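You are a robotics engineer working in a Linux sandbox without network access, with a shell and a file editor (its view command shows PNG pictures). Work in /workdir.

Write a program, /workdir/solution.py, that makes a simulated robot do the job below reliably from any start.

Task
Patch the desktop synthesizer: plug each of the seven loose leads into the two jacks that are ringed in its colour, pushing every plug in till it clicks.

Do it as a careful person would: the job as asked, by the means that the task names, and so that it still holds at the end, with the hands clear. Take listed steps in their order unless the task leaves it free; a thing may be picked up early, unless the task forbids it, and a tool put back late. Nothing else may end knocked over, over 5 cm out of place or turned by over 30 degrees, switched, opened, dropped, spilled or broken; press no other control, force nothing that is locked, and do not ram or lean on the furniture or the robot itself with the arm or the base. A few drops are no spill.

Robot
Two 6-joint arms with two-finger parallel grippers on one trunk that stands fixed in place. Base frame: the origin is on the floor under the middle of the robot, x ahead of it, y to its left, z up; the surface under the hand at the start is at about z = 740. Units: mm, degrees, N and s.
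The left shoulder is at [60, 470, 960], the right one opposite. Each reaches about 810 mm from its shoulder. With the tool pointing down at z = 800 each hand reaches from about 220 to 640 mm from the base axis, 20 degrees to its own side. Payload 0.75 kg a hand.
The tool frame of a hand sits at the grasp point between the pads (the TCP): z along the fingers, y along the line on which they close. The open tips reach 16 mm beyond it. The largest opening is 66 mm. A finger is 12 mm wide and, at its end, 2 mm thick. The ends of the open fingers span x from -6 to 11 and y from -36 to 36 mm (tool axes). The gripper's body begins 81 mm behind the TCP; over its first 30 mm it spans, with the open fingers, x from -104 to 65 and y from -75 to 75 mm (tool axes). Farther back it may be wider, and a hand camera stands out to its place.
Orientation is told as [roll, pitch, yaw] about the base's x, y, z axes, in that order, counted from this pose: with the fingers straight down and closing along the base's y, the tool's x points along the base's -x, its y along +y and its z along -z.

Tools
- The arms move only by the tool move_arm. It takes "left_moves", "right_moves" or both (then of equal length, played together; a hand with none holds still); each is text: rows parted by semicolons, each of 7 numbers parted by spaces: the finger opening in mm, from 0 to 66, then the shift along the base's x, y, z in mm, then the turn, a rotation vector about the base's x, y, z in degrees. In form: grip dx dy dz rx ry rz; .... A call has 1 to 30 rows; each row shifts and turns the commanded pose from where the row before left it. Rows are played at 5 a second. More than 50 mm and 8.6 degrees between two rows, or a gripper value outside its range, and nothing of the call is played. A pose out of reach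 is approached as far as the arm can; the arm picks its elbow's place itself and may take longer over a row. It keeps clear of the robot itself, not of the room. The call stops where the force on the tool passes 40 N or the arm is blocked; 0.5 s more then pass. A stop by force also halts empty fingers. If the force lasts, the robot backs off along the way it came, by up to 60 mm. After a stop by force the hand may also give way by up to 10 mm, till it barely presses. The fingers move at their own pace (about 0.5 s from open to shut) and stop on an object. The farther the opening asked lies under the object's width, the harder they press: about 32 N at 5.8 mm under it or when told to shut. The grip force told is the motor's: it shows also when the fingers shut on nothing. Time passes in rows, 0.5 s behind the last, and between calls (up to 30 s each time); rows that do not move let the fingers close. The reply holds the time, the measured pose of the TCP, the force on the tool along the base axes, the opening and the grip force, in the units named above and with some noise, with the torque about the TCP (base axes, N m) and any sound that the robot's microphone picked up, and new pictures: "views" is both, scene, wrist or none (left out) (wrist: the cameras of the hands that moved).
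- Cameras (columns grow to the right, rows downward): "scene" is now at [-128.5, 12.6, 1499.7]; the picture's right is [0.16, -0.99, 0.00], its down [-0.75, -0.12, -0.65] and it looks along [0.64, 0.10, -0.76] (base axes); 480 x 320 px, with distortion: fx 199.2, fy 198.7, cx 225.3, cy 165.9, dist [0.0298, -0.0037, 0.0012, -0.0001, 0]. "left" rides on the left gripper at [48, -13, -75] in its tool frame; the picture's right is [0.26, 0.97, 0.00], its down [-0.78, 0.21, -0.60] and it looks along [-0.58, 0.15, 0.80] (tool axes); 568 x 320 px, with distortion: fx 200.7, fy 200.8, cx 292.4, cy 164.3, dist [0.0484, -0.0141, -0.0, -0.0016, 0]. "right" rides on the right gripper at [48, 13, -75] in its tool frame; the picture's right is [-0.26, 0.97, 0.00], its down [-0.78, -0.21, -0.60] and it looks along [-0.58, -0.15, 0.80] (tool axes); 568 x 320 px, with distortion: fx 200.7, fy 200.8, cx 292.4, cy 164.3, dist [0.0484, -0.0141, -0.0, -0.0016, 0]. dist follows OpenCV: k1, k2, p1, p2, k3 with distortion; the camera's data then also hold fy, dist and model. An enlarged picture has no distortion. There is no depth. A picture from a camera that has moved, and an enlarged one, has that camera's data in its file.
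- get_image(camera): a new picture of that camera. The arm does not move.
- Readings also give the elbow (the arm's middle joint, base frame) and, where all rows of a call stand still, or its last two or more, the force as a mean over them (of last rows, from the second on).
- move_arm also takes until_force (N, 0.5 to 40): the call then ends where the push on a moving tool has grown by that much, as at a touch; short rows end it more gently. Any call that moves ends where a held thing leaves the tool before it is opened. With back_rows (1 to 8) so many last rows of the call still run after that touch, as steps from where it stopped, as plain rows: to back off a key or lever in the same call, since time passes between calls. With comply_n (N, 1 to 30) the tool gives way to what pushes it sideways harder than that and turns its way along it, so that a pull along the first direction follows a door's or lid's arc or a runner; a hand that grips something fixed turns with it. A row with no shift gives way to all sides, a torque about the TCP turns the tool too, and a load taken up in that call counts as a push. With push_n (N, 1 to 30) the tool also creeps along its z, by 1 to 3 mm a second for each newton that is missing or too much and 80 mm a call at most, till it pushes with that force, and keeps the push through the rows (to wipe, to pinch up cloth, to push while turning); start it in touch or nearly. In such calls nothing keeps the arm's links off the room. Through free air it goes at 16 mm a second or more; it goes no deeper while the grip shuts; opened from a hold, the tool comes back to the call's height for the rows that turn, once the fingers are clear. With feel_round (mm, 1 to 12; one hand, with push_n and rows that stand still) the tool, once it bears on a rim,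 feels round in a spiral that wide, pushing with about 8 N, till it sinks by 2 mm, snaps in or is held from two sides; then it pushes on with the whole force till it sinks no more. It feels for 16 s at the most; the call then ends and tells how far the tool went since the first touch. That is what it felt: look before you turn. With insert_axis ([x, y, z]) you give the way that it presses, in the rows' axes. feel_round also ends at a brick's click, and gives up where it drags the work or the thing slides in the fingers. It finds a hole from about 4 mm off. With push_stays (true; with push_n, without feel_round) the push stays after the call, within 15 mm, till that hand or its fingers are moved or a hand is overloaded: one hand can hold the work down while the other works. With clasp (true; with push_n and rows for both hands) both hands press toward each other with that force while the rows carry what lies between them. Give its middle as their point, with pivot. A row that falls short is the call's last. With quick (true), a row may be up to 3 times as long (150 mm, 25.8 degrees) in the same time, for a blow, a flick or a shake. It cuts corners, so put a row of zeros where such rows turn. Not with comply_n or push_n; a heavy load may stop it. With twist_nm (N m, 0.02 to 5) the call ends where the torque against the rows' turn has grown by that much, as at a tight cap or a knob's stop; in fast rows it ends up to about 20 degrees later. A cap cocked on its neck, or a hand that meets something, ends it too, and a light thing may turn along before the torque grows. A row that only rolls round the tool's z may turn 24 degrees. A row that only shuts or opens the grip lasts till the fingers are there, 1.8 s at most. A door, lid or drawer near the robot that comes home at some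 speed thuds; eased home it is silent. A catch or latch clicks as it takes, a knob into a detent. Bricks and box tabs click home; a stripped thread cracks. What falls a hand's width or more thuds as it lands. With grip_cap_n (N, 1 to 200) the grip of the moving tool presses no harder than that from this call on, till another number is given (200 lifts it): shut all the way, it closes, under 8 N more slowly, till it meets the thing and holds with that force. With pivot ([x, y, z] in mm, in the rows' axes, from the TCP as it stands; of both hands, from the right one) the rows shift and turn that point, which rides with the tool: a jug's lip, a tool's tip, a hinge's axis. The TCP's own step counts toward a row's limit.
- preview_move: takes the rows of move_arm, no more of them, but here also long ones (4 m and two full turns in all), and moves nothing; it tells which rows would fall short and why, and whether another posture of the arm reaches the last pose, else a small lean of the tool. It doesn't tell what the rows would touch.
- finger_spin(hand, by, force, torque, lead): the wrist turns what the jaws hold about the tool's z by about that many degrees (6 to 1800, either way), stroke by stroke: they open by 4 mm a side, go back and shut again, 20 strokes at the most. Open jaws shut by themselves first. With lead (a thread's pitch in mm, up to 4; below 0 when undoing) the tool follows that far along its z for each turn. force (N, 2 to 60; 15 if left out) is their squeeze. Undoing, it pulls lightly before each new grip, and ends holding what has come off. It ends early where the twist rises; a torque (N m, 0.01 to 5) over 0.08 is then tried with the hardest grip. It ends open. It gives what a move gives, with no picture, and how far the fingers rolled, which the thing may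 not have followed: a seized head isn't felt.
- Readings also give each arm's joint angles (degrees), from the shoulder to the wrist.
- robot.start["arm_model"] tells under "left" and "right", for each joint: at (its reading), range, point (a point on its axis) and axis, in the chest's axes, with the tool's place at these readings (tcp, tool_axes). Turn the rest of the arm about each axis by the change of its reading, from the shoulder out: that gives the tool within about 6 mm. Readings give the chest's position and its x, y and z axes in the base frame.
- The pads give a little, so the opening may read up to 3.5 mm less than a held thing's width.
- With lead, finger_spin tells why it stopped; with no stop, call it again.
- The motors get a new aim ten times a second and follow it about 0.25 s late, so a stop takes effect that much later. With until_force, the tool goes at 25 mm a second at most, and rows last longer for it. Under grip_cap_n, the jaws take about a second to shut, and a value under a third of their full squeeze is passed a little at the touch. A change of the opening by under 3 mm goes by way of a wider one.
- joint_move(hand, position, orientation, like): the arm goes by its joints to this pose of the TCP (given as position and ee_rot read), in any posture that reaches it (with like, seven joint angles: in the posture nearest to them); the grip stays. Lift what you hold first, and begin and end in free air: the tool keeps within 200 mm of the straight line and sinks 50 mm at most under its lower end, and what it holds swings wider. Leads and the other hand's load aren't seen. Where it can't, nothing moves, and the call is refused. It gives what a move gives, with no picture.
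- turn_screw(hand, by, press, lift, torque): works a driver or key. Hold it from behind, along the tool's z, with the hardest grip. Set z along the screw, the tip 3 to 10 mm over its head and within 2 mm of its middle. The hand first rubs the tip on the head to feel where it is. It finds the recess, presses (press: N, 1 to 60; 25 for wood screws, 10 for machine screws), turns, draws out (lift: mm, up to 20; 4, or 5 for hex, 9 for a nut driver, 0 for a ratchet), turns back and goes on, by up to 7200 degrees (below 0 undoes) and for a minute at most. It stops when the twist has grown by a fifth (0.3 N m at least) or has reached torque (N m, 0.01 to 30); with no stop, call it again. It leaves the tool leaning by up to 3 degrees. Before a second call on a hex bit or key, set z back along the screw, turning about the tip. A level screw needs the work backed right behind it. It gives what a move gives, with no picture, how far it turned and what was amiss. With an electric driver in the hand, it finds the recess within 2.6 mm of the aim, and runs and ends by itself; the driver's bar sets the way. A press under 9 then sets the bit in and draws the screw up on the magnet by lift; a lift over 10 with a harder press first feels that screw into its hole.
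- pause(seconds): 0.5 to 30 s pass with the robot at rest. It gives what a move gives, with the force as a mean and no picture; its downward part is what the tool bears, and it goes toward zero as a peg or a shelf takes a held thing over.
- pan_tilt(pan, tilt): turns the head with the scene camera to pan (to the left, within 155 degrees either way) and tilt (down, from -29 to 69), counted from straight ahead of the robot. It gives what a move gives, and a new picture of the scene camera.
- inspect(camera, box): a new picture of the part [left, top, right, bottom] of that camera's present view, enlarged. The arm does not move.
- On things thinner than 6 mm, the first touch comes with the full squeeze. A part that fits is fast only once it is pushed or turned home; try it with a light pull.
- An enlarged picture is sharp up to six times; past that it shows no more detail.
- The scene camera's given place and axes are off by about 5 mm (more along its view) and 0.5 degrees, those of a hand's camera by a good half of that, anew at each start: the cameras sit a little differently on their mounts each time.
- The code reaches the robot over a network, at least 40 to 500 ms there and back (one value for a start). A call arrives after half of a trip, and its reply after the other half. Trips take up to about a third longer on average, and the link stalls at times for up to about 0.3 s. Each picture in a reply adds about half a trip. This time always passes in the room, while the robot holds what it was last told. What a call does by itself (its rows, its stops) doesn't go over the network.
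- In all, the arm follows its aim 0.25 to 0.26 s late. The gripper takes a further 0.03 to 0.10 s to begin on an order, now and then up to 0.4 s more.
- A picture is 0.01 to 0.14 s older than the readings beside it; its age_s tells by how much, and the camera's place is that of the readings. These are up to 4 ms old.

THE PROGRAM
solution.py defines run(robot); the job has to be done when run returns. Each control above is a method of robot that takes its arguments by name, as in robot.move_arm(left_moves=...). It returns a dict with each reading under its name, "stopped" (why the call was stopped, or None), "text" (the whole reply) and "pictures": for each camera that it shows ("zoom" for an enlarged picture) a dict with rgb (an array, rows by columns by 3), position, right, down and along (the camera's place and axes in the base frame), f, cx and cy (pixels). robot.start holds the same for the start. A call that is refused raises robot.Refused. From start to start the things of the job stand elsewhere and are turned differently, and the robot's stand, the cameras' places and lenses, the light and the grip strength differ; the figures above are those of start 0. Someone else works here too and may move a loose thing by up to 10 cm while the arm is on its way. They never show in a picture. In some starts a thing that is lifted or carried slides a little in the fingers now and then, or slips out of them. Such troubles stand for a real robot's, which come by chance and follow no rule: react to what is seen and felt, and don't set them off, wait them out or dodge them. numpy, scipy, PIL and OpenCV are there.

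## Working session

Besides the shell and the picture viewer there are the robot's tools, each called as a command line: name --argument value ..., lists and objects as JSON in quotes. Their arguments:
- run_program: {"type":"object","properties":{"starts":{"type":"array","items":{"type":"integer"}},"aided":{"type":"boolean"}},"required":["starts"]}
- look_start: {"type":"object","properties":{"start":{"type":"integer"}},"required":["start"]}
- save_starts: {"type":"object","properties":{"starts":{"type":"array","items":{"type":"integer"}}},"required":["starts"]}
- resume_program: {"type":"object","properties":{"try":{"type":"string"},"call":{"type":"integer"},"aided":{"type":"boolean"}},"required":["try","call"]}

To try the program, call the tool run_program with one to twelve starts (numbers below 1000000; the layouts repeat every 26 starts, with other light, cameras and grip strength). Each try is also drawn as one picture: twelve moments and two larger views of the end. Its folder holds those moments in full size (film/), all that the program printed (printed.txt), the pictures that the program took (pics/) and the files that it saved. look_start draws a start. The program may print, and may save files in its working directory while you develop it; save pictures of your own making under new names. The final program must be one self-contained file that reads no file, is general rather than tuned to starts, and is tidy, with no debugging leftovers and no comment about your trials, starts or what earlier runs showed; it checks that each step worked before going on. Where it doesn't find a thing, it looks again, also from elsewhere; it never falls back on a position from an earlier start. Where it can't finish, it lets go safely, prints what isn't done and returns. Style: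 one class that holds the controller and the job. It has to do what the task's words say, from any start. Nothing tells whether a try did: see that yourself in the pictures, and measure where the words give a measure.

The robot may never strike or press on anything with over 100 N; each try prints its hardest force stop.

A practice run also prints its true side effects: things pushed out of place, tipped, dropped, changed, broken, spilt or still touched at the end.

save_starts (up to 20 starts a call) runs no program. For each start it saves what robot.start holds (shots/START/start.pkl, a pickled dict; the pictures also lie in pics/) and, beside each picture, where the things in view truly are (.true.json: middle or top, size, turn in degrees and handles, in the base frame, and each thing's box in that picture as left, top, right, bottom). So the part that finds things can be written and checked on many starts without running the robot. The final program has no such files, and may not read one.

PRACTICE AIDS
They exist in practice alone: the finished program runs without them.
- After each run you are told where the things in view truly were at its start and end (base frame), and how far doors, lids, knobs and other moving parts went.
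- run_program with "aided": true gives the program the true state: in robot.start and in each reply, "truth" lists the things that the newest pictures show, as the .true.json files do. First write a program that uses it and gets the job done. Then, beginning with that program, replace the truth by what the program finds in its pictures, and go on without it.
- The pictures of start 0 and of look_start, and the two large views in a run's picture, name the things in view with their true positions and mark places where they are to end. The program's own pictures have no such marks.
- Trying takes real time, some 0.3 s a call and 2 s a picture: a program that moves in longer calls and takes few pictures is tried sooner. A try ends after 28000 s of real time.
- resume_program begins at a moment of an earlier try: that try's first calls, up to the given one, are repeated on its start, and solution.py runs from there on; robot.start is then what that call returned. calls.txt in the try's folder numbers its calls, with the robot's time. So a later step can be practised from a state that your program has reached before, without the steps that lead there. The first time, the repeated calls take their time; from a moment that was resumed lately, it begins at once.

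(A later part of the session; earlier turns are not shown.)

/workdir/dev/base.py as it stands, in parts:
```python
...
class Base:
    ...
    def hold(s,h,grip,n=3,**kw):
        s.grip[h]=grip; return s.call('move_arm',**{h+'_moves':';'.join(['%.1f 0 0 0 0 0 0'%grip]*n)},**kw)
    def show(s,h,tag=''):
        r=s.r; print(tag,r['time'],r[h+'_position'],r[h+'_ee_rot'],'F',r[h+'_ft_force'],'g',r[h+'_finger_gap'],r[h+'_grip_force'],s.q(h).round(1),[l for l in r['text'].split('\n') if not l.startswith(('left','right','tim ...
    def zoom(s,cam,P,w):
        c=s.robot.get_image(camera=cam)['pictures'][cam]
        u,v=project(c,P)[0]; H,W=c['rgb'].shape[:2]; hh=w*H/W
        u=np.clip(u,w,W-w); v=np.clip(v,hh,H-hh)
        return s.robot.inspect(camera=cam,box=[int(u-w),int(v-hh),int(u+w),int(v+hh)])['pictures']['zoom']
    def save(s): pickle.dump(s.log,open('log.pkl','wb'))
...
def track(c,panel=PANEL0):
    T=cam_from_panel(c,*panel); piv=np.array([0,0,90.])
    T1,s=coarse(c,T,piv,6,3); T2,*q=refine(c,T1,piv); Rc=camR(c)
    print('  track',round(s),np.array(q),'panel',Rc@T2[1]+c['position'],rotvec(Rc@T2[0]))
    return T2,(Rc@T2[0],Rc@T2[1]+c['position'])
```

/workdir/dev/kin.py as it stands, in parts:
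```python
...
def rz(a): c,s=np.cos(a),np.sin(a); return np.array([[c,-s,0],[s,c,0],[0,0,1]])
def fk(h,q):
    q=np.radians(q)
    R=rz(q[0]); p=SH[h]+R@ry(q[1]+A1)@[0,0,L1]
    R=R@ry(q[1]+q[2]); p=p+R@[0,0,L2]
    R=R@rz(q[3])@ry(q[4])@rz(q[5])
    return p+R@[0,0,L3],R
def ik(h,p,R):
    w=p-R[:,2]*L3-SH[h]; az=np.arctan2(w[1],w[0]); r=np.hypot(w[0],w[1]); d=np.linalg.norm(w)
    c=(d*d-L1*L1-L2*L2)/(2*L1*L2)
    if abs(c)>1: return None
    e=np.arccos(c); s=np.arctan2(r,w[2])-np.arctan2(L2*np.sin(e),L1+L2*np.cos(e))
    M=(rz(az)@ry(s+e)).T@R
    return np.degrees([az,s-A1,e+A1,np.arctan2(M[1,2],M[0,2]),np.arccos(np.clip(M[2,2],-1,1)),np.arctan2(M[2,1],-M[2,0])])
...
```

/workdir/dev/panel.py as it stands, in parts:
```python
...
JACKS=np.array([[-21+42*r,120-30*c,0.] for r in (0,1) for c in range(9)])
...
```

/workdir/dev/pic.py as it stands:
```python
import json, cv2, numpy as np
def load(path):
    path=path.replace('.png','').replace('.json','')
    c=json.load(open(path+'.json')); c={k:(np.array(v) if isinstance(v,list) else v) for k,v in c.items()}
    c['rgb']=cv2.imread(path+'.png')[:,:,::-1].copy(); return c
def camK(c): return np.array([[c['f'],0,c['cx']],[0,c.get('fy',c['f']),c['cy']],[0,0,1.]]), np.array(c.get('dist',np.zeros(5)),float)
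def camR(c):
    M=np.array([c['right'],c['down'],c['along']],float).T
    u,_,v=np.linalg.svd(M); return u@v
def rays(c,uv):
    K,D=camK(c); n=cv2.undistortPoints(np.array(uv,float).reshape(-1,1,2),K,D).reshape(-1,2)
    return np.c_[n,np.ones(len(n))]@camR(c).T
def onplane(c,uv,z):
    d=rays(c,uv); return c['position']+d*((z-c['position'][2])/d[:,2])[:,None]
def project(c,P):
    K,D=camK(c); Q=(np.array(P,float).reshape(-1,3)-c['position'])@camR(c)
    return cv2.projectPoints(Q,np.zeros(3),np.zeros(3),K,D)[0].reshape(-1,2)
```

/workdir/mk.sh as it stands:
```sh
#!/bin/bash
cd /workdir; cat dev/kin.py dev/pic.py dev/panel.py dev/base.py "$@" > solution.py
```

View /workdir/tmp/a.png

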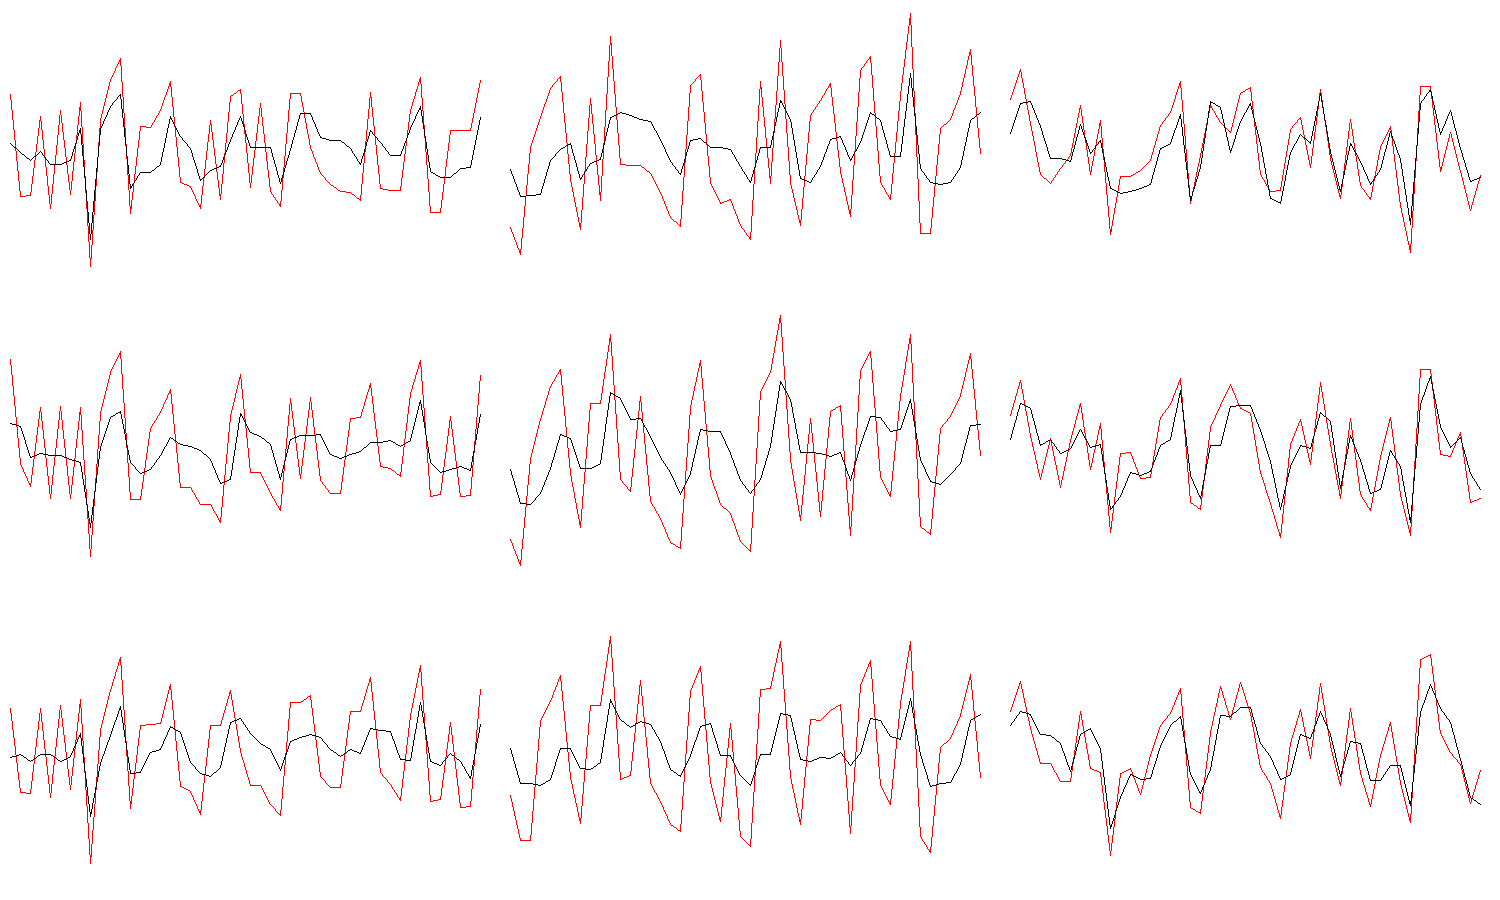

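```bash
cd /workdir; cat > tmp/an.py <<'E'
for f in ['kin','pic','panel','base']: exec(open(f'dev/{f}.py').read())
for k in range(1,2):
    D=pickle.load(open(f'runs/013_start{k}/data.pkl','rb'))
    p,R=fk('left',D[0][2]); QC=[];QM=[]
    for n,q,qc,qt,qn,qm,F,T in D:
        a,A=fk('left',qc); b,B=fk('left',qn); p=p+b-a; R=B@A.T@R
        QC.append(ik('left',p,R)); QM.append(qm)
    QC=np.array(QC);QM=np.array(QM); L=QC-QM; L-=L.mean(0)
    dc=np.diff(QC,axis=0); dm=np.diff(QM,axis=0)
    for i in range(len(dc)): print(D[i+1][0],'dc',dc[i,[1,2,4]],'dm',dm[i,[1,2,4]],'lag',L[i+1,1:], 'F',D[i+1][6])
E
python3 tmp/an.py
```

```text
1 dc [-0.38  0.77  0.23] dm [-0.49  0.79 -0.07] lag [-0.89  0.51 -0.29  0.18  0.26] F [8.0, -11.8, -2.8]
1 dc [ 1.53 -1.22  0.37] dm [-0.01 -0.1   0.49] lag [ 0.65 -0.62 -0.2   0.05  0.33] F [-3.2, 5.6, 0.8]
1 dc [ 0.57 -0.97  0.2 ] dm [ 0.16 -0.84 -0.1 ] lag [ 1.06 -0.75 -0.46  0.36  0.72] F [-6.7, 11.1, 0.5]
1 dc [0.47 0.91 0.04] dm [0.35 0.14 0.01] lag [ 1.18  0.02 -0.06  0.39 -0.09] F [0.8, -0.3, 2.6]
1 dc [ 0.24 -1.09 -0.01] dm [ 0.48 -0.3   0.29] lag [ 0.93 -0.77 -0.48  0.09  0.41] F [-4.4, 7.3, 2.4]
1 dc [-1.48  1.06 -0.11] dm [-0.05  0.1   0.3 ] lag [-0.5   0.19  0.34 -0.32 -0.31] F [1.6, -1.6, -3.0]
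1 dc [-0.78  0.82 -0.67] dm [-0.44  0.43 -0.76] lag [-0.84  0.58  0.26 -0.23 -0.26] F [6.3, -12.4, -2.6]
1 dc [ 1.77 -1.48  0.95] dm [ 0.   -0.39  0.56] lag [ 0.92 -0.51 -0.31  0.16  0.1 ] F [-4.9, 9.9, 1.8]
1 dc [ 0.01  1.03 -0.59] dm [ 0.07  0.06 -0.14] lag [ 0.86  0.46  0.23 -0.28 -0.33] F [1.3, -2.2, 3.7]
1 dc [ 0.99 -2.42  0.4 ] dm [ 1.01 -1.45 -0.02] lag [ 0.83 -0.52 -0.01  0.13 -0.09] F [-5.7, 9.8, 1.8]
1 dc [-2.08  1.75 -0.45] dm [-0.09  0.28  0.07] lag [-1.15  0.95  0.3  -0.39 -0.36] F [6.4, -12.7, -3.0]
2 dc [-0.18  0.04  0.59] dm [-0.3   0.53  0.22] lag [-1.03  0.46  0.22 -0.02 -0.49] F [5.1, -7.6, -3.3]
2 dc [ 1.36 -0.59 -0.45] dm [ 0.02 -0.06 -0.23] lag [ 0.31 -0.07  0.07 -0.24 -0.14] F [-2.9, 5.4, 0.1]
2 dc [-1.49  0.03  0.26] dm [-0.26  0.09  0.1 ] lag [-0.92 -0.14  0.45 -0.08 -0.51] F [0.5, -4.2, -5.0]
2 dc [-0.25  1.33 -0.61] dm [-0.29  0.57 -0.5 ] lag [-0.87  0.62  0.03 -0.19 -0.14] F [5.3, -10.1, -2.6]
2 dc [-0.34  0.29 -0.  ] dm [-0.21  0.13 -0.02] lag [-1.    0.79  0.09 -0.17 -0.04] F [5.6, -12.6, -4.2]
2 dc [-0.09  0.57 -0.2 ] dm [-0.31  1.1  -0.49] lag [-0.78  0.25 -0.26  0.13  0.04] F [7.7, -11.3, -4.3]
2 dc [ 2.01 -2.74  1.2 ] dm [ 0.3  -1.9   0.91] lag [ 0.93 -0.59 -0.26  0.41  0.2 ] F [-6.2, 11.4, 0.6]
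2 dc [ 0.67 -0.16  0.11] dm [ 0.63 -0.5   0.23] lag [ 0.98 -0.25  0.32  0.29 -0.49] F [-2.3, 5.9, 2.8]
2 dc [-1.64  1.83 -0.83] dm [-0.03  1.16 -0.43] lag [-0.64  0.42  0.17 -0.12 -0.59] F [6.9, -10.1, -3.3]
2 dc [-0.41  0.48 -0.13] dm [-0.01  0.    0.  ] lag [-1.03  0.89  0.43 -0.24 -0.96] F [6.9, -11.7, -2.6]
2 dc [-0.14  0.48 -0.52] dm [-0.31  0.88 -0.61] lag [-0.86  0.49 -0.19 -0.16 -0.04] F [5.7, -11.5, -4.4]
2 dc [-0.39 -0.54  0.36] dm [-0.38  0.02  0.02] lag [-0.87 -0.07  0.06  0.18  0.2 ] F [2.8, -7.9, -3.6]
4 dc [-0.14 -0.1   0.39] dm [-0.18  0.01  0.59] lag [-0.82 -0.17 -0.13 -0.01  0.26] F [3.9, -4.6, -4.5]
4 dc [ 2.27 -1.33 -0.24] dm [ 0.2  -0.57 -0.5 ] lag [ 1.25 -0.94 -0.53  0.25  0.63] F [-3.9, 8.8, 2.1]
4 dc [ 0.27 -0.68  0.77] dm [ 0.48 -0.68  0.39] lag [ 1.05 -0.94 -0.72  0.63  1.03] F [-4.8, 11.2, 1.3]
4 dc [ 0.82 -0.74  0.37] dm [ 0.92 -1.07  0.81] lag [ 0.94 -0.62 -0.38  0.19  0.63] F [-5.9, 11.2, 0.3]
4 dc [-2.06  2.05 -1.02] dm [-0.26  0.94 -0.8 ] lag [-0.86  0.49  0.24 -0.03 -0.32] F [6.7, -13.4, -3.9]
4 dc [-0.87  0.57  0.33] dm [-0.75  0.48  0.44] lag [-0.98  0.59  0.51 -0.14 -0.96] F [6.7, -11.4, -3.4]
4 dc [ 1.45 -1.02 -0.4 ] dm [ 0.   -0.08 -0.84] lag [ 0.48 -0.36 -0.04  0.3  -0.05] F [-1.7, 2.7, 1.3]
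4 dc [-1.4   1.82 -0.49] dm [-0.02  0.8  -0.14] lag [-0.91  0.67  0.18 -0.05 -0.09] F [6.0, -11.8, -2.8]
4 dc [ 1.5  -1.38  0.62] dm [-0.04 -0.19  0.3 ] lag [ 0.64 -0.52 -0.17  0.27  0.36] F [-4.7, 9.0, 1.0]
4 dc [ 0.09 -1.19  0.69] dm [ 0.06 -1.48  0.91] lag [ 0.66 -0.23 -0.09  0.05  0.45] F [-5.2, 10.6, 0.8]
4 dc [-1.85  1.78 -0.57] dm [-0.4   1.17 -0.46] lag [-0.78  0.38  0.41 -0.06 -0.51] F [6.8, -12.6, -3.9]
4 dc [ 2.35 -1.69 -0.09] dm [ 0.5  -0.56 -0.4 ] lag [ 1.06 -0.75  0.14  0.25 -0.49] F [-6.5, 10.2, 2.4]
3 dc [ 0.28 -0.35  0.2 ] dm [ 0.41 -0.74  0.54] lag [ 0.93 -0.37 -0.15 -0.09  0.36] F [-6.7, 10.2, 1.3]
3 dc [-1.81  1.17 -0.02] dm [-0.01  0.1   0.29] lag [-0.87  0.7   0.05 -0.4   0.39] F [7.4, -11.5, -4.6]
3 dc [-0.26  0.89 -0.63] dm [-0.2   0.87 -0.63] lag [-0.93  0.73  0.25 -0.4  -0.47] F [8.0, -12.6, -1.9]
3 dc [ 1.42 -1.72  0.81] dm [ 0.03 -0.36  0.3 ] lag [ 0.46 -0.63 -0.33  0.11  0.42] F [-4.2, 8.2, -0.4]
3 dc [ 0.89 -0.9  -0.46] dm [ 0.42 -1.25  0.  ] lag [ 0.93 -0.28  0.68 -0.35 -0.43] F [-6.2, 10.3, 2.1]
3 dc [-2.75  3.69 -1.11] dm [-0.85  2.62 -1.25] lag [-0.97  0.79  0.5  -0.21 -0.74] F [5.9, -13.7, -3.0]
3 dc [-0.11 -0.01  0.84] dm [-0.32  0.62  0.41] lag [-0.76  0.15 -0.51  0.23  0.17] F [7.3, -10.9, -3.9]
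3 dc [ 1.51 -1.88  0.83] dm [-0.05 -1.1   0.99] lag [ 0.81 -0.62 -0.37  0.07  0.66] F [-4.9, 9.1, 1.2]
3 dc [ 0.18 -0.06 -0.56] dm [ 0.15 -0.47 -0.17] lag [ 0.84 -0.21  0.37 -0.32  0.09] F [-5.3, 8.2, 2.3]
3 dc [ 0.3   0.55 -0.23] dm [ 0.16  0.21 -0.51] lag [ 0.97  0.13 -0.22 -0.04  0.07] F [1.7, -1.6, 2.8]
3 dc [ 0.61 -1.58  0.46] dm [ 0.55 -0.79  0.39] lag [ 1.03 -0.66 -0.2   0.03  0.46] F [-5.7, 10.4, 2.2]
3 dc [-1.46  0.09 -0.02] dm [ 0.02 -0.35  0.05] lag [-0.45 -0.21  0.06 -0.04  0.25] F [-2.3, 2.7, -3.1]
```

```bash
cd /workdir; grep -n "61.9 s" runs/012_start0/calls.txt; cat > dev/e8.py <<'E'
def run(robot):
    b=Base(robot); h='left'
    TIP=np.array([6.07,-40.68,101.33]); AX=np.array([0.19,-0.98,0.11]); AX/=np.linalg.norm(AX)
    panel=[(rz(np.radians(8)),np.array([445,3.7,777.4]))]
    def look():
        c=b.r['pictures'][h]; T,panel[0]=track(c,panel[0])
        tip=T[0].T@(TIP-T[1])-JACKS[16]; ax=T[0].T@AX
        print('  TIP',tip,np.degrees(ax[:2])); b.show(h)
        return tip,ax
    b.hold(h,0,1,views='wrist'); look()
    b.hold(h,0,2,views='wrist',push_n=12,feel_round=5,insert_axis=[0,0,-1]); look(); print(b.r.keys())
    b.zoom('right',[475,-100,800],40)
    for f in (14,20):
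        b.hold(h,0,5,views='wrist',push_n=f,insert_axis=[0,0,-1]); look()
        b.zoom('right',[475,-100,800],40)
    b.save()
E
./mk.sh dev/e8.py
```

```text
47:47 61.9 s move_arm
```

```bash
cd /workdir; ls; ls dev runs tools; cat dev/kin.py; cat dev/pic.py; cat dev/base.py; cat dev/e8.py
```

```text
dev
last.sh
mk.sh
pics
runs
shots
solution.py
start0
tmp
tools
dev:
base.py
e1.py
e2.py
e3.py
e4.py
e5.py
e6.py
e7.py
e8.py
kin.py
panel.py
pic.py

runs:
002_start1
004_start0
005_start0
006_start0
007_start0
008_start0
009_start0
010_start0
011_start0
012_start0
013_start0
013_start1
013_start2

tools:
cat.py
mont.py
import numpy as np, cv2, pickle, time
from scipy.spatial.transform import Rotation as Rot
SH={'left':np.array([60.,470,960]),'right':np.array([60.,-470,960])}
R0=np.diag([-1.,1,-1])
L1=np.hypot(300,59.55); A1=np.arctan2(59.55,300); L2=300.; L3=199.7
def rx(a): c,s=np.cos(a),np.sin(a); return np.array([[1,0,0],[0,c,-s],[0,s,c]])
def ry(a): c,s=np.cos(a),np.sin(a); return np.array([[c,0,s],[0,1,0],[-s,0,c]])
def rz(a): c,s=np.cos(a),np.sin(a); return np.array([[c,-s,0],[s,c,0],[0,0,1]])
def fk(h,q):
    q=np.radians(q)
    R=rz(q[0]); p=SH[h]+R@ry(q[1]+A1)@[0,0,L1]
    R=R@ry(q[1]+q[2]); p=p+R@[0,0,L2]
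    R=R@rz(q[3])@ry(q[4])@rz(q[5])
    return p+R@[0,0,L3],R
def ik(h,p,R):
    w=p-R[:,2]*L3-SH[h]; az=np.arctan2(w[1],w[0]); r=np.hypot(w[0],w[1]); d=np.linalg.norm(w)
    c=(d*d-L1*L1-L2*L2)/(2*L1*L2)
    if abs(c)>1: return None
    e=np.arccos(c); s=np.arctan2(r,w[2])-np.arctan2(L2*np.sin(e),L1+L2*np.cos(e))
    M=(rz(az)@ry(s+e)).T@R
    return np.degrees([az,s-A1,e+A1,np.arctan2(M[1,2],M[0,2]),np.arccos(np.clip(M[2,2],-1,1)),np.arctan2(M[2,1],-M[2,0])])
def pose_of(r,h):
    return np.array(r[h+'_position'],float),Rot.from_euler('xyz',r[h+'_ee_rot'],degrees=True).as_matrix()@R0
def rotvec(R): return np.degrees(Rot.from_matrix(R).as_rotvec())
def rotm(v): return Rot.from_rotvec(np.radians(v)).as_matrix()
def tool(az,tilt,roll=0):
    return rz(np.radians(az))@ry(np.radians(180-tilt))@rz(np.radians(roll))
import json, cv2, numpy as np
def load(path):
    path=path.replace('.png','').replace('.json','')
    c=json.load(open(path+'.json')); c={k:(np.array(v) if isinstance(v,list) else v) for k,v in c.items()}
    c['rgb']=cv2.imread(path+'.png')[:,:,::-1].copy(); return c
def camK(c): return np.array([[c['f'],0,c['cx']],[0,c.get('fy',c['f']),c['cy']],[0,0,1.]]), np.array(c.get('dist',np.zeros(5)),float)
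def camR(c):
    M=np.array([c['right'],c['down'],c['along']],float).T
    u,_,v=np.linalg.svd(M); return u@v
def rays(c,uv):
    K,D=camK(c); n=cv2.undistortPoints(np.array(uv,float).reshape(-1,1,2),K,D).reshape(-1,2)
    return np.c_[n,np.ones(len(n))]@camR(c).T
def onplane(c,uv,z):
    d=rays(c,uv); return c['position']+d*((z-c['position'][2])/d[:,2])[:,None]
def project(c,P):
    K,D=camK(c); Q=(np.array(P,float).reshape(-1,3)-c['position'])@camR(c)
    return cv2.projectPoints(Q,np.zeros(3),np.zeros(3),K,D)[0].reshape(-1,2)
import sys
np.set_printoptions(precision=2,suppress=True,linewidth=200)
def wrap(a): return (np.asarray(a)+180)%360-180
def ik_near(h,p,R,q):
    a=ik(h,np.array(p,float),R)
    if a is None: return None
    b=a.copy(); b[3]+=180; b[4]*=-1; b[5]+=180
    c=[q+wrap(x-q) for x in (a,b)]
    return min(c,key=lambda x:np.abs(x-q).sum())
class Base:
    LAG=np.array([0.28,0.62,0.36,0.15,0.12,0.12])
    def __init__(s,robot):
        sys.stdout=open('out.txt','w',buffering=1)
        s.robot=robot; s.r=dict(robot.start); s.lag={}; s.grip={}; s.log=[]
        for h in SH:
            s.lag[h]=np.zeros(6); s.grip[h]=66 if s.r[h+'_finger_gap']>60 else (0 if s.r[h+'_grip_force']>5 else s.r[h+'_finger_gap'])
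    def q(s,h):
        j=np.array(s.r[h+'_joint angles'])[[0,1,3,4,5,6]]*([-1,1,1,-1,1,-1] if h=='left' else 1)
        k=ik_near(h,*s.pose(h),j)
        return j if k is None or np.abs(k-j).max()>0.6 else j+np.clip(k-j,-0.05,0.05)
    def pose(s,h): return pose_of(s.r,h)
    def call(s,name,**kw):
        s.r=r=getattr(s.robot,name)(**kw); s.log.append((name,kw,{k:v for k,v in r.items() if k!='pictures'}))
        if r['stopped']: print('STOP',r['stopped'])
        return r
    def follow(s,h,qs,grip=None,**kw):
        if grip is not None: s.grip[h]=grip
        while len(qs):
            q0=s.q(h); lag=s.lag[h].copy(); prev=fk(h,q0+lag); last=q0.copy(); rows=[]; moved=np.zeros(6,bool)
            while len(qs) and len(rows)<30:
                q=qs[0]; d=q-last; m=np.abs(d)>0.05; l2=np.where(m,np.sign(d)*s.LAG,lag)
                p,R=fk(h,q+l2); dp=p-prev[0]; v=rotvec(R@prev[1].T)
                n=int(np.ceil(max(np.linalg.norm(dp)/49,np.linalg.norm(v)/8.5,1e-9)))
                if len(rows)+n>30: break
                rows+=['%.1f %.4f %.4f %.4f %.4f %.4f %.4f'%(s.grip[h],*dp/n,*v/n)]*n
                prev=(p,R); last=np.where(m,q,last); lag=l2; moved|=m; qs=qs[1:]; qc=q+l2
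            k=dict(kw) if not len(qs) else {a:b for a,b in kw.items() if a!='views'}
            r=s.call('move_arm',**{h+'_moves':';'.join(rows)},**k)
            s.lag[h]=np.where(np.abs(s.q(h)-q0)>0.15,lag,np.clip(qc-s.q(h),-s.LAG,s.LAG))
            if r['stopped']: s.lag[h]*=0; break
        return r
    def line(s,h,p,R=None,mm=30,deg=7):
        q=s.q(h); p0,Ra=fk(h,q); R=Ra if R is None else R; p=np.array(p,float); v=rotvec(R@Ra.T)
        n=max(1,int(np.ceil(max(np.linalg.norm(p-p0)/mm,np.linalg.norm(v)/deg)))); out=[]
        for k in range(1,n+1):
            q=ik_near(h,p0+(p-p0)*k/n,rotm(v*k/n)@Ra,q); out.append(q)
        return out
    def jline(s,h,q,mm=35,deg=7):
        q0=s.q(h); n=max(1,int(np.abs(q-q0).max()/10))
        while True:
            Q=[q0+(q-q0)*k/n for k in range(n+1)]; P=[fk(h,x) for x in Q]
            if all(np.linalg.norm(a[0]-b[0])<mm and np.linalg.norm(rotvec(a[1]@b[1].T))<deg for a,b in zip(P,P[1:])): return Q[1:]
            n+=1
    def go(s,h,p,R=None,grip=None,mm=30,n=1,**kw):
        R=s.pose(h)[1] if R is None else R
        for i in range(n):
            r=s.follow(h,s.line(h,p,R,mm),grip,**(kw if i==n-1 else {}))
            print('  go',s.pose(h)[0]-p,rotvec(s.pose(h)[1]@R.T))
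        return r
    def hold(s,h,grip,n=3,**kw):
        s.grip[h]=grip; return s.call('move_arm',**{h+'_moves':';'.join(['%.1f 0 0 0 0 0 0'%grip]*n)},**kw)
    def show(s,h,tag=''):
        r=s.r; print(tag,r['time'],r[h+'_position'],r[h+'_ee_rot'],'F',r[h+'_ft_force'],'g',r[h+'_finger_gap'],r[h+'_grip_force'],s.q(h).round(1),[l for l in r['text'].split('\n') if not l.startswith(('left','right','time','chest','head'))])
    def zoom(s,cam,P,w):
        c=s.robot.get_image(camera=cam)['pictures'][cam]
        u,v=project(c,P)[0]; H,W=c['rgb'].shape[:2]; hh=w*H/W
        u=np.clip(u,w,W-w); v=np.clip(v,hh,H-hh)
        return s.robot.inspect(camera=cam,box=[int(u-w),int(v-hh),int(u+w),int(v+hh)])['pictures']['zoom']
    def save(s): pickle.dump(s.log,open('log.pkl','wb'))
def look_pose(target,az,elev,dist):
    d=tool(az,90-elev)[:,2]; R=tool(az,90-elev-12,0)
    return np.array(target)-d*dist-R@[48,0,-75],R
PANEL0=(rz(np.radians(6.8)),np.array([436,-12,783.]))
def track(c,panel=PANEL0):
    T=cam_from_panel(c,*panel); piv=np.array([0,0,90.])
    T1,s=coarse(c,T,piv,6,3); T2,*q=refine(c,T1,piv); Rc=camR(c)
    print('  track',round(s),np.array(q),'panel',Rc@T2[1]+c['position'],rotvec(Rc@T2[0]))
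    return T2,(Rc@T2[0],Rc@T2[1]+c['position'])
def run(robot):
    b=Base(robot); h='left'
    TIP=np.array([6.07,-40.68,101.33]); AX=np.array([0.19,-0.98,0.11]); AX/=np.linalg.norm(AX)
    panel=[(rz(np.radians(8)),np.array([445,3.7,777.4]))]
    def look():
        c=b.r['pictures'][h]; T,panel[0]=track(c,panel[0])
        tip=T[0].T@(TIP-T[1])-JACKS[16]; ax=T[0].T@AX
        print('  TIP',tip,np.degrees(ax[:2])); b.show(h)
        return tip,ax
    b.hold(h,0,1,views='wrist'); look()
    b.hold(h,0,2,views='wrist',push_n=12,feel_round=5,insert_axis=[0,0,-1]); look(); print(b.r.keys())
    b.zoom('right',[475,-100,800],40)
    for f in (14,20):
        b.hold(h,0,5,views='wrist',push_n=f,insert_axis=[0,0,-1]); look()
        b.zoom('right',[475,-100,800],40)
    b.save()
```

```bash
cd /workdir; cat dev/panel.py; cat mk.sh last.sh; cat tools/cat.py; nproc; free -g
```

```text
from scipy.optimize import least_squares
from scipy.ndimage import map_coordinates
HUES={'red':2,'orange':25,'yellow':48,'green':128,'blue':222,'purple':278}
JACKS=np.array([[-21+42*r,120-30*c,0.] for r in (0,1) for c in range(9)])
RINGS=['red','green',None,'blue',None,'green','purple',None,'white',None,'yellow','red','orange','yellow','blue','orange','purple','white']
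def ramp(x,a,b): return np.clip((x-a)/(b-a),0,1)
def ring_maps(rgb):
    hsv=cv2.cvtColor(cv2.GaussianBlur(rgb,(0,0),0.7).astype(np.float32)/255,cv2.COLOR_RGB2HSV); H,S,V=hsv[...,0],hsv[...,1],hsv[...,2]
    M={}
    for k,h in HUES.items():
        w=10 if k in('red','orange','yellow') else 25
        M[k]=ramp(np.abs((H-h+180)%360-180),w*1.4,w*0.7)*ramp(S,0.3,0.45)*ramp(V,0.12,0.22)
    M['white']=ramp(S,0.38,0.26)*ramp(V,0.3,0.42)
    M['dark']=ramp(V,0.3,0.22)*ramp(S,0.55,0.4)
    return M
def to_pix(c,Q):
    x=Q[...,0]/np.maximum(Q[...,2],1); y=Q[...,1]/np.maximum(Q[...,2],1)
    if 'dist' in c:
        k1,k2,p1,p2,k3=c['dist']; r=np.minimum(x*x+y*y,3.2); g=1+r*(k1+r*(k2+r*k3))
        x,y=x*g+2*p1*x*y+p2*(r+2*x*x),y*g+p1*(r+2*y*y)+2*p2*x*y
    return np.stack([c['cx']+c['f']*x,c['cy']+c.get('fy',c['f'])*y],-1)
def circ(r,n): a=np.arange(n)*2*np.pi/n; return np.c_[r*np.cos(a),r*np.sin(a),0*a]
def perturb(T,d,piv):
    R=Rot.from_rotvec(np.radians(d[...,3:])).as_matrix()
    return R@T[0], np.einsum('...ij,j->...i',R,T[1]-piv)+piv+d[...,:3]
def coarse(c,T,piv,smm,sdeg,rng=np.random.default_rng(0)):
    """T=(R,t): panel->camera."""
    M=ring_maps(c['rgb']); keys=list(M); A=np.stack([np.pad(M[k],1) for k in keys]); Hh,W=A.shape[1:]
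    P=[];K=[];Wt=[]
    for j,k in zip(JACKS,RINGS):
        if k:
            P+=[j+circ(9,8),j+circ(14.3,8)]; K+=[keys.index(k)]*8+[keys.index('dark')]*8; Wt+=[1]*8+[0.3]*8
    P=np.vstack(P);K=np.array(K);Wt=np.array(Wt)
    sig=np.array([smm]*3+[sdeg]*3,float); mu=np.zeros(6); C=np.diag(sig**2)
    for it in range(10):
        d=rng.multivariate_normal(mu,C,3000 if it<2 else 800)
        R,t=perturb(T,d,piv)
        uv=to_pix(c,np.einsum('nij,pj->npi',R,P,optimize=True)+t[:,None])
        u=np.clip(uv[...,0]+1.5,0,W-1).astype(int); v=np.clip(uv[...,1]+1.5,0,Hh-1).astype(int)
        s=A[K,v,u]@Wt-0.3*((d/sig)**2).sum(1)
        e=d[np.argsort(-s)[:60]]; mu=e.mean(0); C=np.cov(e.T)*1.5+np.diag((sig*0.02)**2)
    return perturb(T,mu,piv),s.max()
def edges(c,T,reach):
    M=ring_maps(c['rgb']); rgb=c['rgb'].astype(np.float32)**2.2 if 0 else c['rgb'].astype(np.float32)
    out=[]; n=circ(1,48); s=np.linspace(-reach-0.8,reach+0.8,41)
    for j,k in zip(JACKS,RINGS):
        if not k: continue
        P=j+n[:,None]*(12+s)[None,:,None]
        uv=to_pix(c,P@T[0].T+T[1]).astype(np.float32)
        ok=((uv>0)&(uv<np.array(rgb.shape[1::-1])-1)).all((1,2))
        get=lambda a: cv2.remap(a,uv[...,0],uv[...,1],cv2.INTER_LINEAR)
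        a=get(M[k].astype(np.float32)); d=get(M['dark'].astype(np.float32)); v=get(rgb).max(2)
        g=cv2.GaussianBlur(v[:,:-1]-v[:,1:],(7,1),1.5)
        for i in np.flatnonzero(ok):
            m=int(np.argmax(g[i,4:-4]))+4
            if a[i,:m].max()<0.7 or d[i,m+1:].max()<0.7 or g[i,m]<=0: continue
            w=np.clip(g[i,m-4:m+5]-0.4*g[i,m],0,None); x=m+0.5+(w@np.arange(-4,5))/w.sum()
            out.append((*(j+12*n[i]),*[np.interp(x,np.arange(41),uv[i,:,q]) for q in (0,1)],*n[i,:2]))
    return np.array(out).reshape(-1,7)
def refine(c,T,piv,smm=3,sdeg=2):
    sig=np.array([smm]*3+[sdeg]*3,float)
    for reach in (2.5,1.2):
        E=edges(c,T,reach)
        if len(E)<20: return T,0,9
        P=E[:,:3]; tan=np.c_[-E[:,6],E[:,5],0*E[:,5]]; nn=np.c_[E[:,5:7],0*E[:,5]]
        t=to_pix(c,(P+tan*.1)@T[0].T+T[1])-to_pix(c,P@T[0].T+T[1]); N=np.c_[t[:,1],-t[:,0]]/np.linalg.norm(t,axis=1)[:,None]
        def f(d):
            R,tt=perturb(T,d[:6],piv)
            return np.r_[((to_pix(c,(P+nn*d[6])@R.T+tt)-E[:,3:5])*N).sum(1),0.3*d[:6]/sig,d[6]]
        o=least_squares(f,np.zeros(7),loss='cauchy',f_scale=0.5); T=perturb(T,o.x[:6],piv); r=np.abs(o.fun[:-7])
    return T,int((r<1).sum()),np.median(r),o.x[6]
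def cam_from_panel(c,Rp,tp):
    Rc=camR(c); return Rc.T@Rp,Rc.T@(tp-c['position'])
def draw(c,T,sc=2):
    im=cv2.resize(c['rgb'][:,:,::-1],None,fx=sc,fy=sc,interpolation=cv2.INTER_CUBIC)
    for j in JACKS:
        for r in (12,2):
            uv=to_pix(c,(j+circ(r,24))@T[0].T+T[1])
            for p in uv: cv2.circle(im,tuple(((p+.5)*sc-.5).round().astype(int).tolist()),1,(255,255,0),-1)
    return im
#!/bin/bash
cd /workdir; cat dev/kin.py dev/pic.py dev/panel.py dev/base.py "$@" > solution.py
#!/bin/bash
ls -d /workdir/runs/* | tail -1
import sys, cv2, numpy as np
# usage: cat.py out ncols scale files...
out=sys.argv[1]; nc=int(sys.argv[2]); sc=float(sys.argv[3]); fs=sys.argv[4:]
ims=[cv2.imread(f) for f in fs]
ims=[cv2.resize(i,None,fx=sc,fy=sc,interpolation=cv2.INTER_CUBIC if sc>1 else cv2.INTER_AREA) for i in ims]
H=max(i.shape[0] for i in ims); W=max(i.shape[1] for i in ims)
nr=(len(ims)+nc-1)//nc
M=np.zeros((nr*H,nc*W,3),np.uint8)
for k,i in enumerate(ims):
    i=i.copy(); cv2.putText(i,fs[k].split('/')[-1][:-4],(3,14),0,0.45,(0,255,255),1)
    M[(k//nc)*H:(k//nc)*H+i.shape[0],(k%nc)*W:(k%nc)*W+i.shape[1]]=i
cv2.imwrite(out,M)
2
               total        used        free      shared  buff/cache   available
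Mem:               3           0           3           0           0           3
Swap:              0           0           0
```

resume_program --try "012_start0" --call 47

```text
start 0: the program ran to its end; ended at 74 s after 10 calls; force stops 0; side effects: voice purple a is still touched; picture: runs/014_start0/film.png
truly, at the start (base frame, mm): red jack plug middle [489.0, -483.0, 745.0], turned -162.0 degrees; red jack plug middle [479.0, -442.0, 745.0], turned -123.0 degrees; yellow bay lead middle [266.0, 320.0, 727.0]; yellow jack plug middle [347.0, 301.0, 745.0], turned -32.0 degrees; yellow jack plug middle [330.0, 264.0, 745.0], turned 157.0 degrees; green bay lead middle [554.0, -202.0, 743.0]; green jack plug middle [482.0, -256.0, 745.0], turned -172.0 degrees; green jack plug middle [466.0, -219.0, 745.0], turned -166.0 degrees; blue bay lead middle [296.0, -128.0, 744.0]; blue jack plug middle [310.0, -40.0, 745.0], turned 30.0 degrees; blue jack plug middle [347.0, -54.0, 745.0], turned 44.0 degrees; purple bay lead middle [440.0, 190.0, 743.0]; purple jack plug middle [510.0, 245.0, 745.0], turned 2.0 degrees; purple jack plug middle [527.0, 209.0, 745.0], turned 14.0 degrees; orange bay lead middle [300.0, 429.0, 749.0]; orange jack plug middle [386.0, 405.0, 745.0], turned -62.0 degrees
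truly, at the end (base frame, mm): red bay lead middle [565.0, -430.0, 743.0]; red jack plug middle [489.0, -483.0, 745.0], turned -162.0 degrees; red jack plug middle [479.0, -442.0, 745.0], turned -123.0 degrees; yellow bay lead middle [266.0, 320.0, 727.0]; yellow jack plug middle [347.0, 301.0, 745.0], turned -32.0 degrees; yellow jack plug middle [330.0, 264.0, 745.0], turned 157.0 degrees; green bay lead middle [554.0, -202.0, 743.0]; blue bay lead middle [296.0, -128.0, 744.0]; blue jack plug middle [310.0, -40.0, 745.0], turned 30.0 degrees; purple bay lead middle [402.0, -104.0, 780.0]; purple jack plug middle [476.0, -94.0, 792.0], turned -56.0 degrees; orange bay lead middle [300.0, 429.0, 749.0]; orange jack plug middle [386.0, 405.0, 745.0], turned -62.0 degrees; orange jack plug middle [367.0, 370.0, 745.0], turned -74.0 degrees; white bay lead middle [485.0, -352.0, 743.0]; desktop decay knob middle [516.0, -73.0, 788.0], turned to 170.0 degrees (shut 0.0, open 270.0)
truly, parts that move: desktop decay knob turns from 0 (shut) to 270 (open) degrees: 170 at the start, 170 to 170 on the way, 170 at the end; desktop volume knob turns from 0 (shut) to 270 (open) degrees: 210 at the start, 210 to 210 on the way, 210 at the end; desktop resonance knob turns from 0 (shut) to 270 (open) degrees: 130 at the start, 130 to 130 on the way, 130 at the end; desktop shape knob turns from 0 (shut) to 270 (open) degrees: 90 at the start, 90 to 90 on the way, 90 at the end
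```

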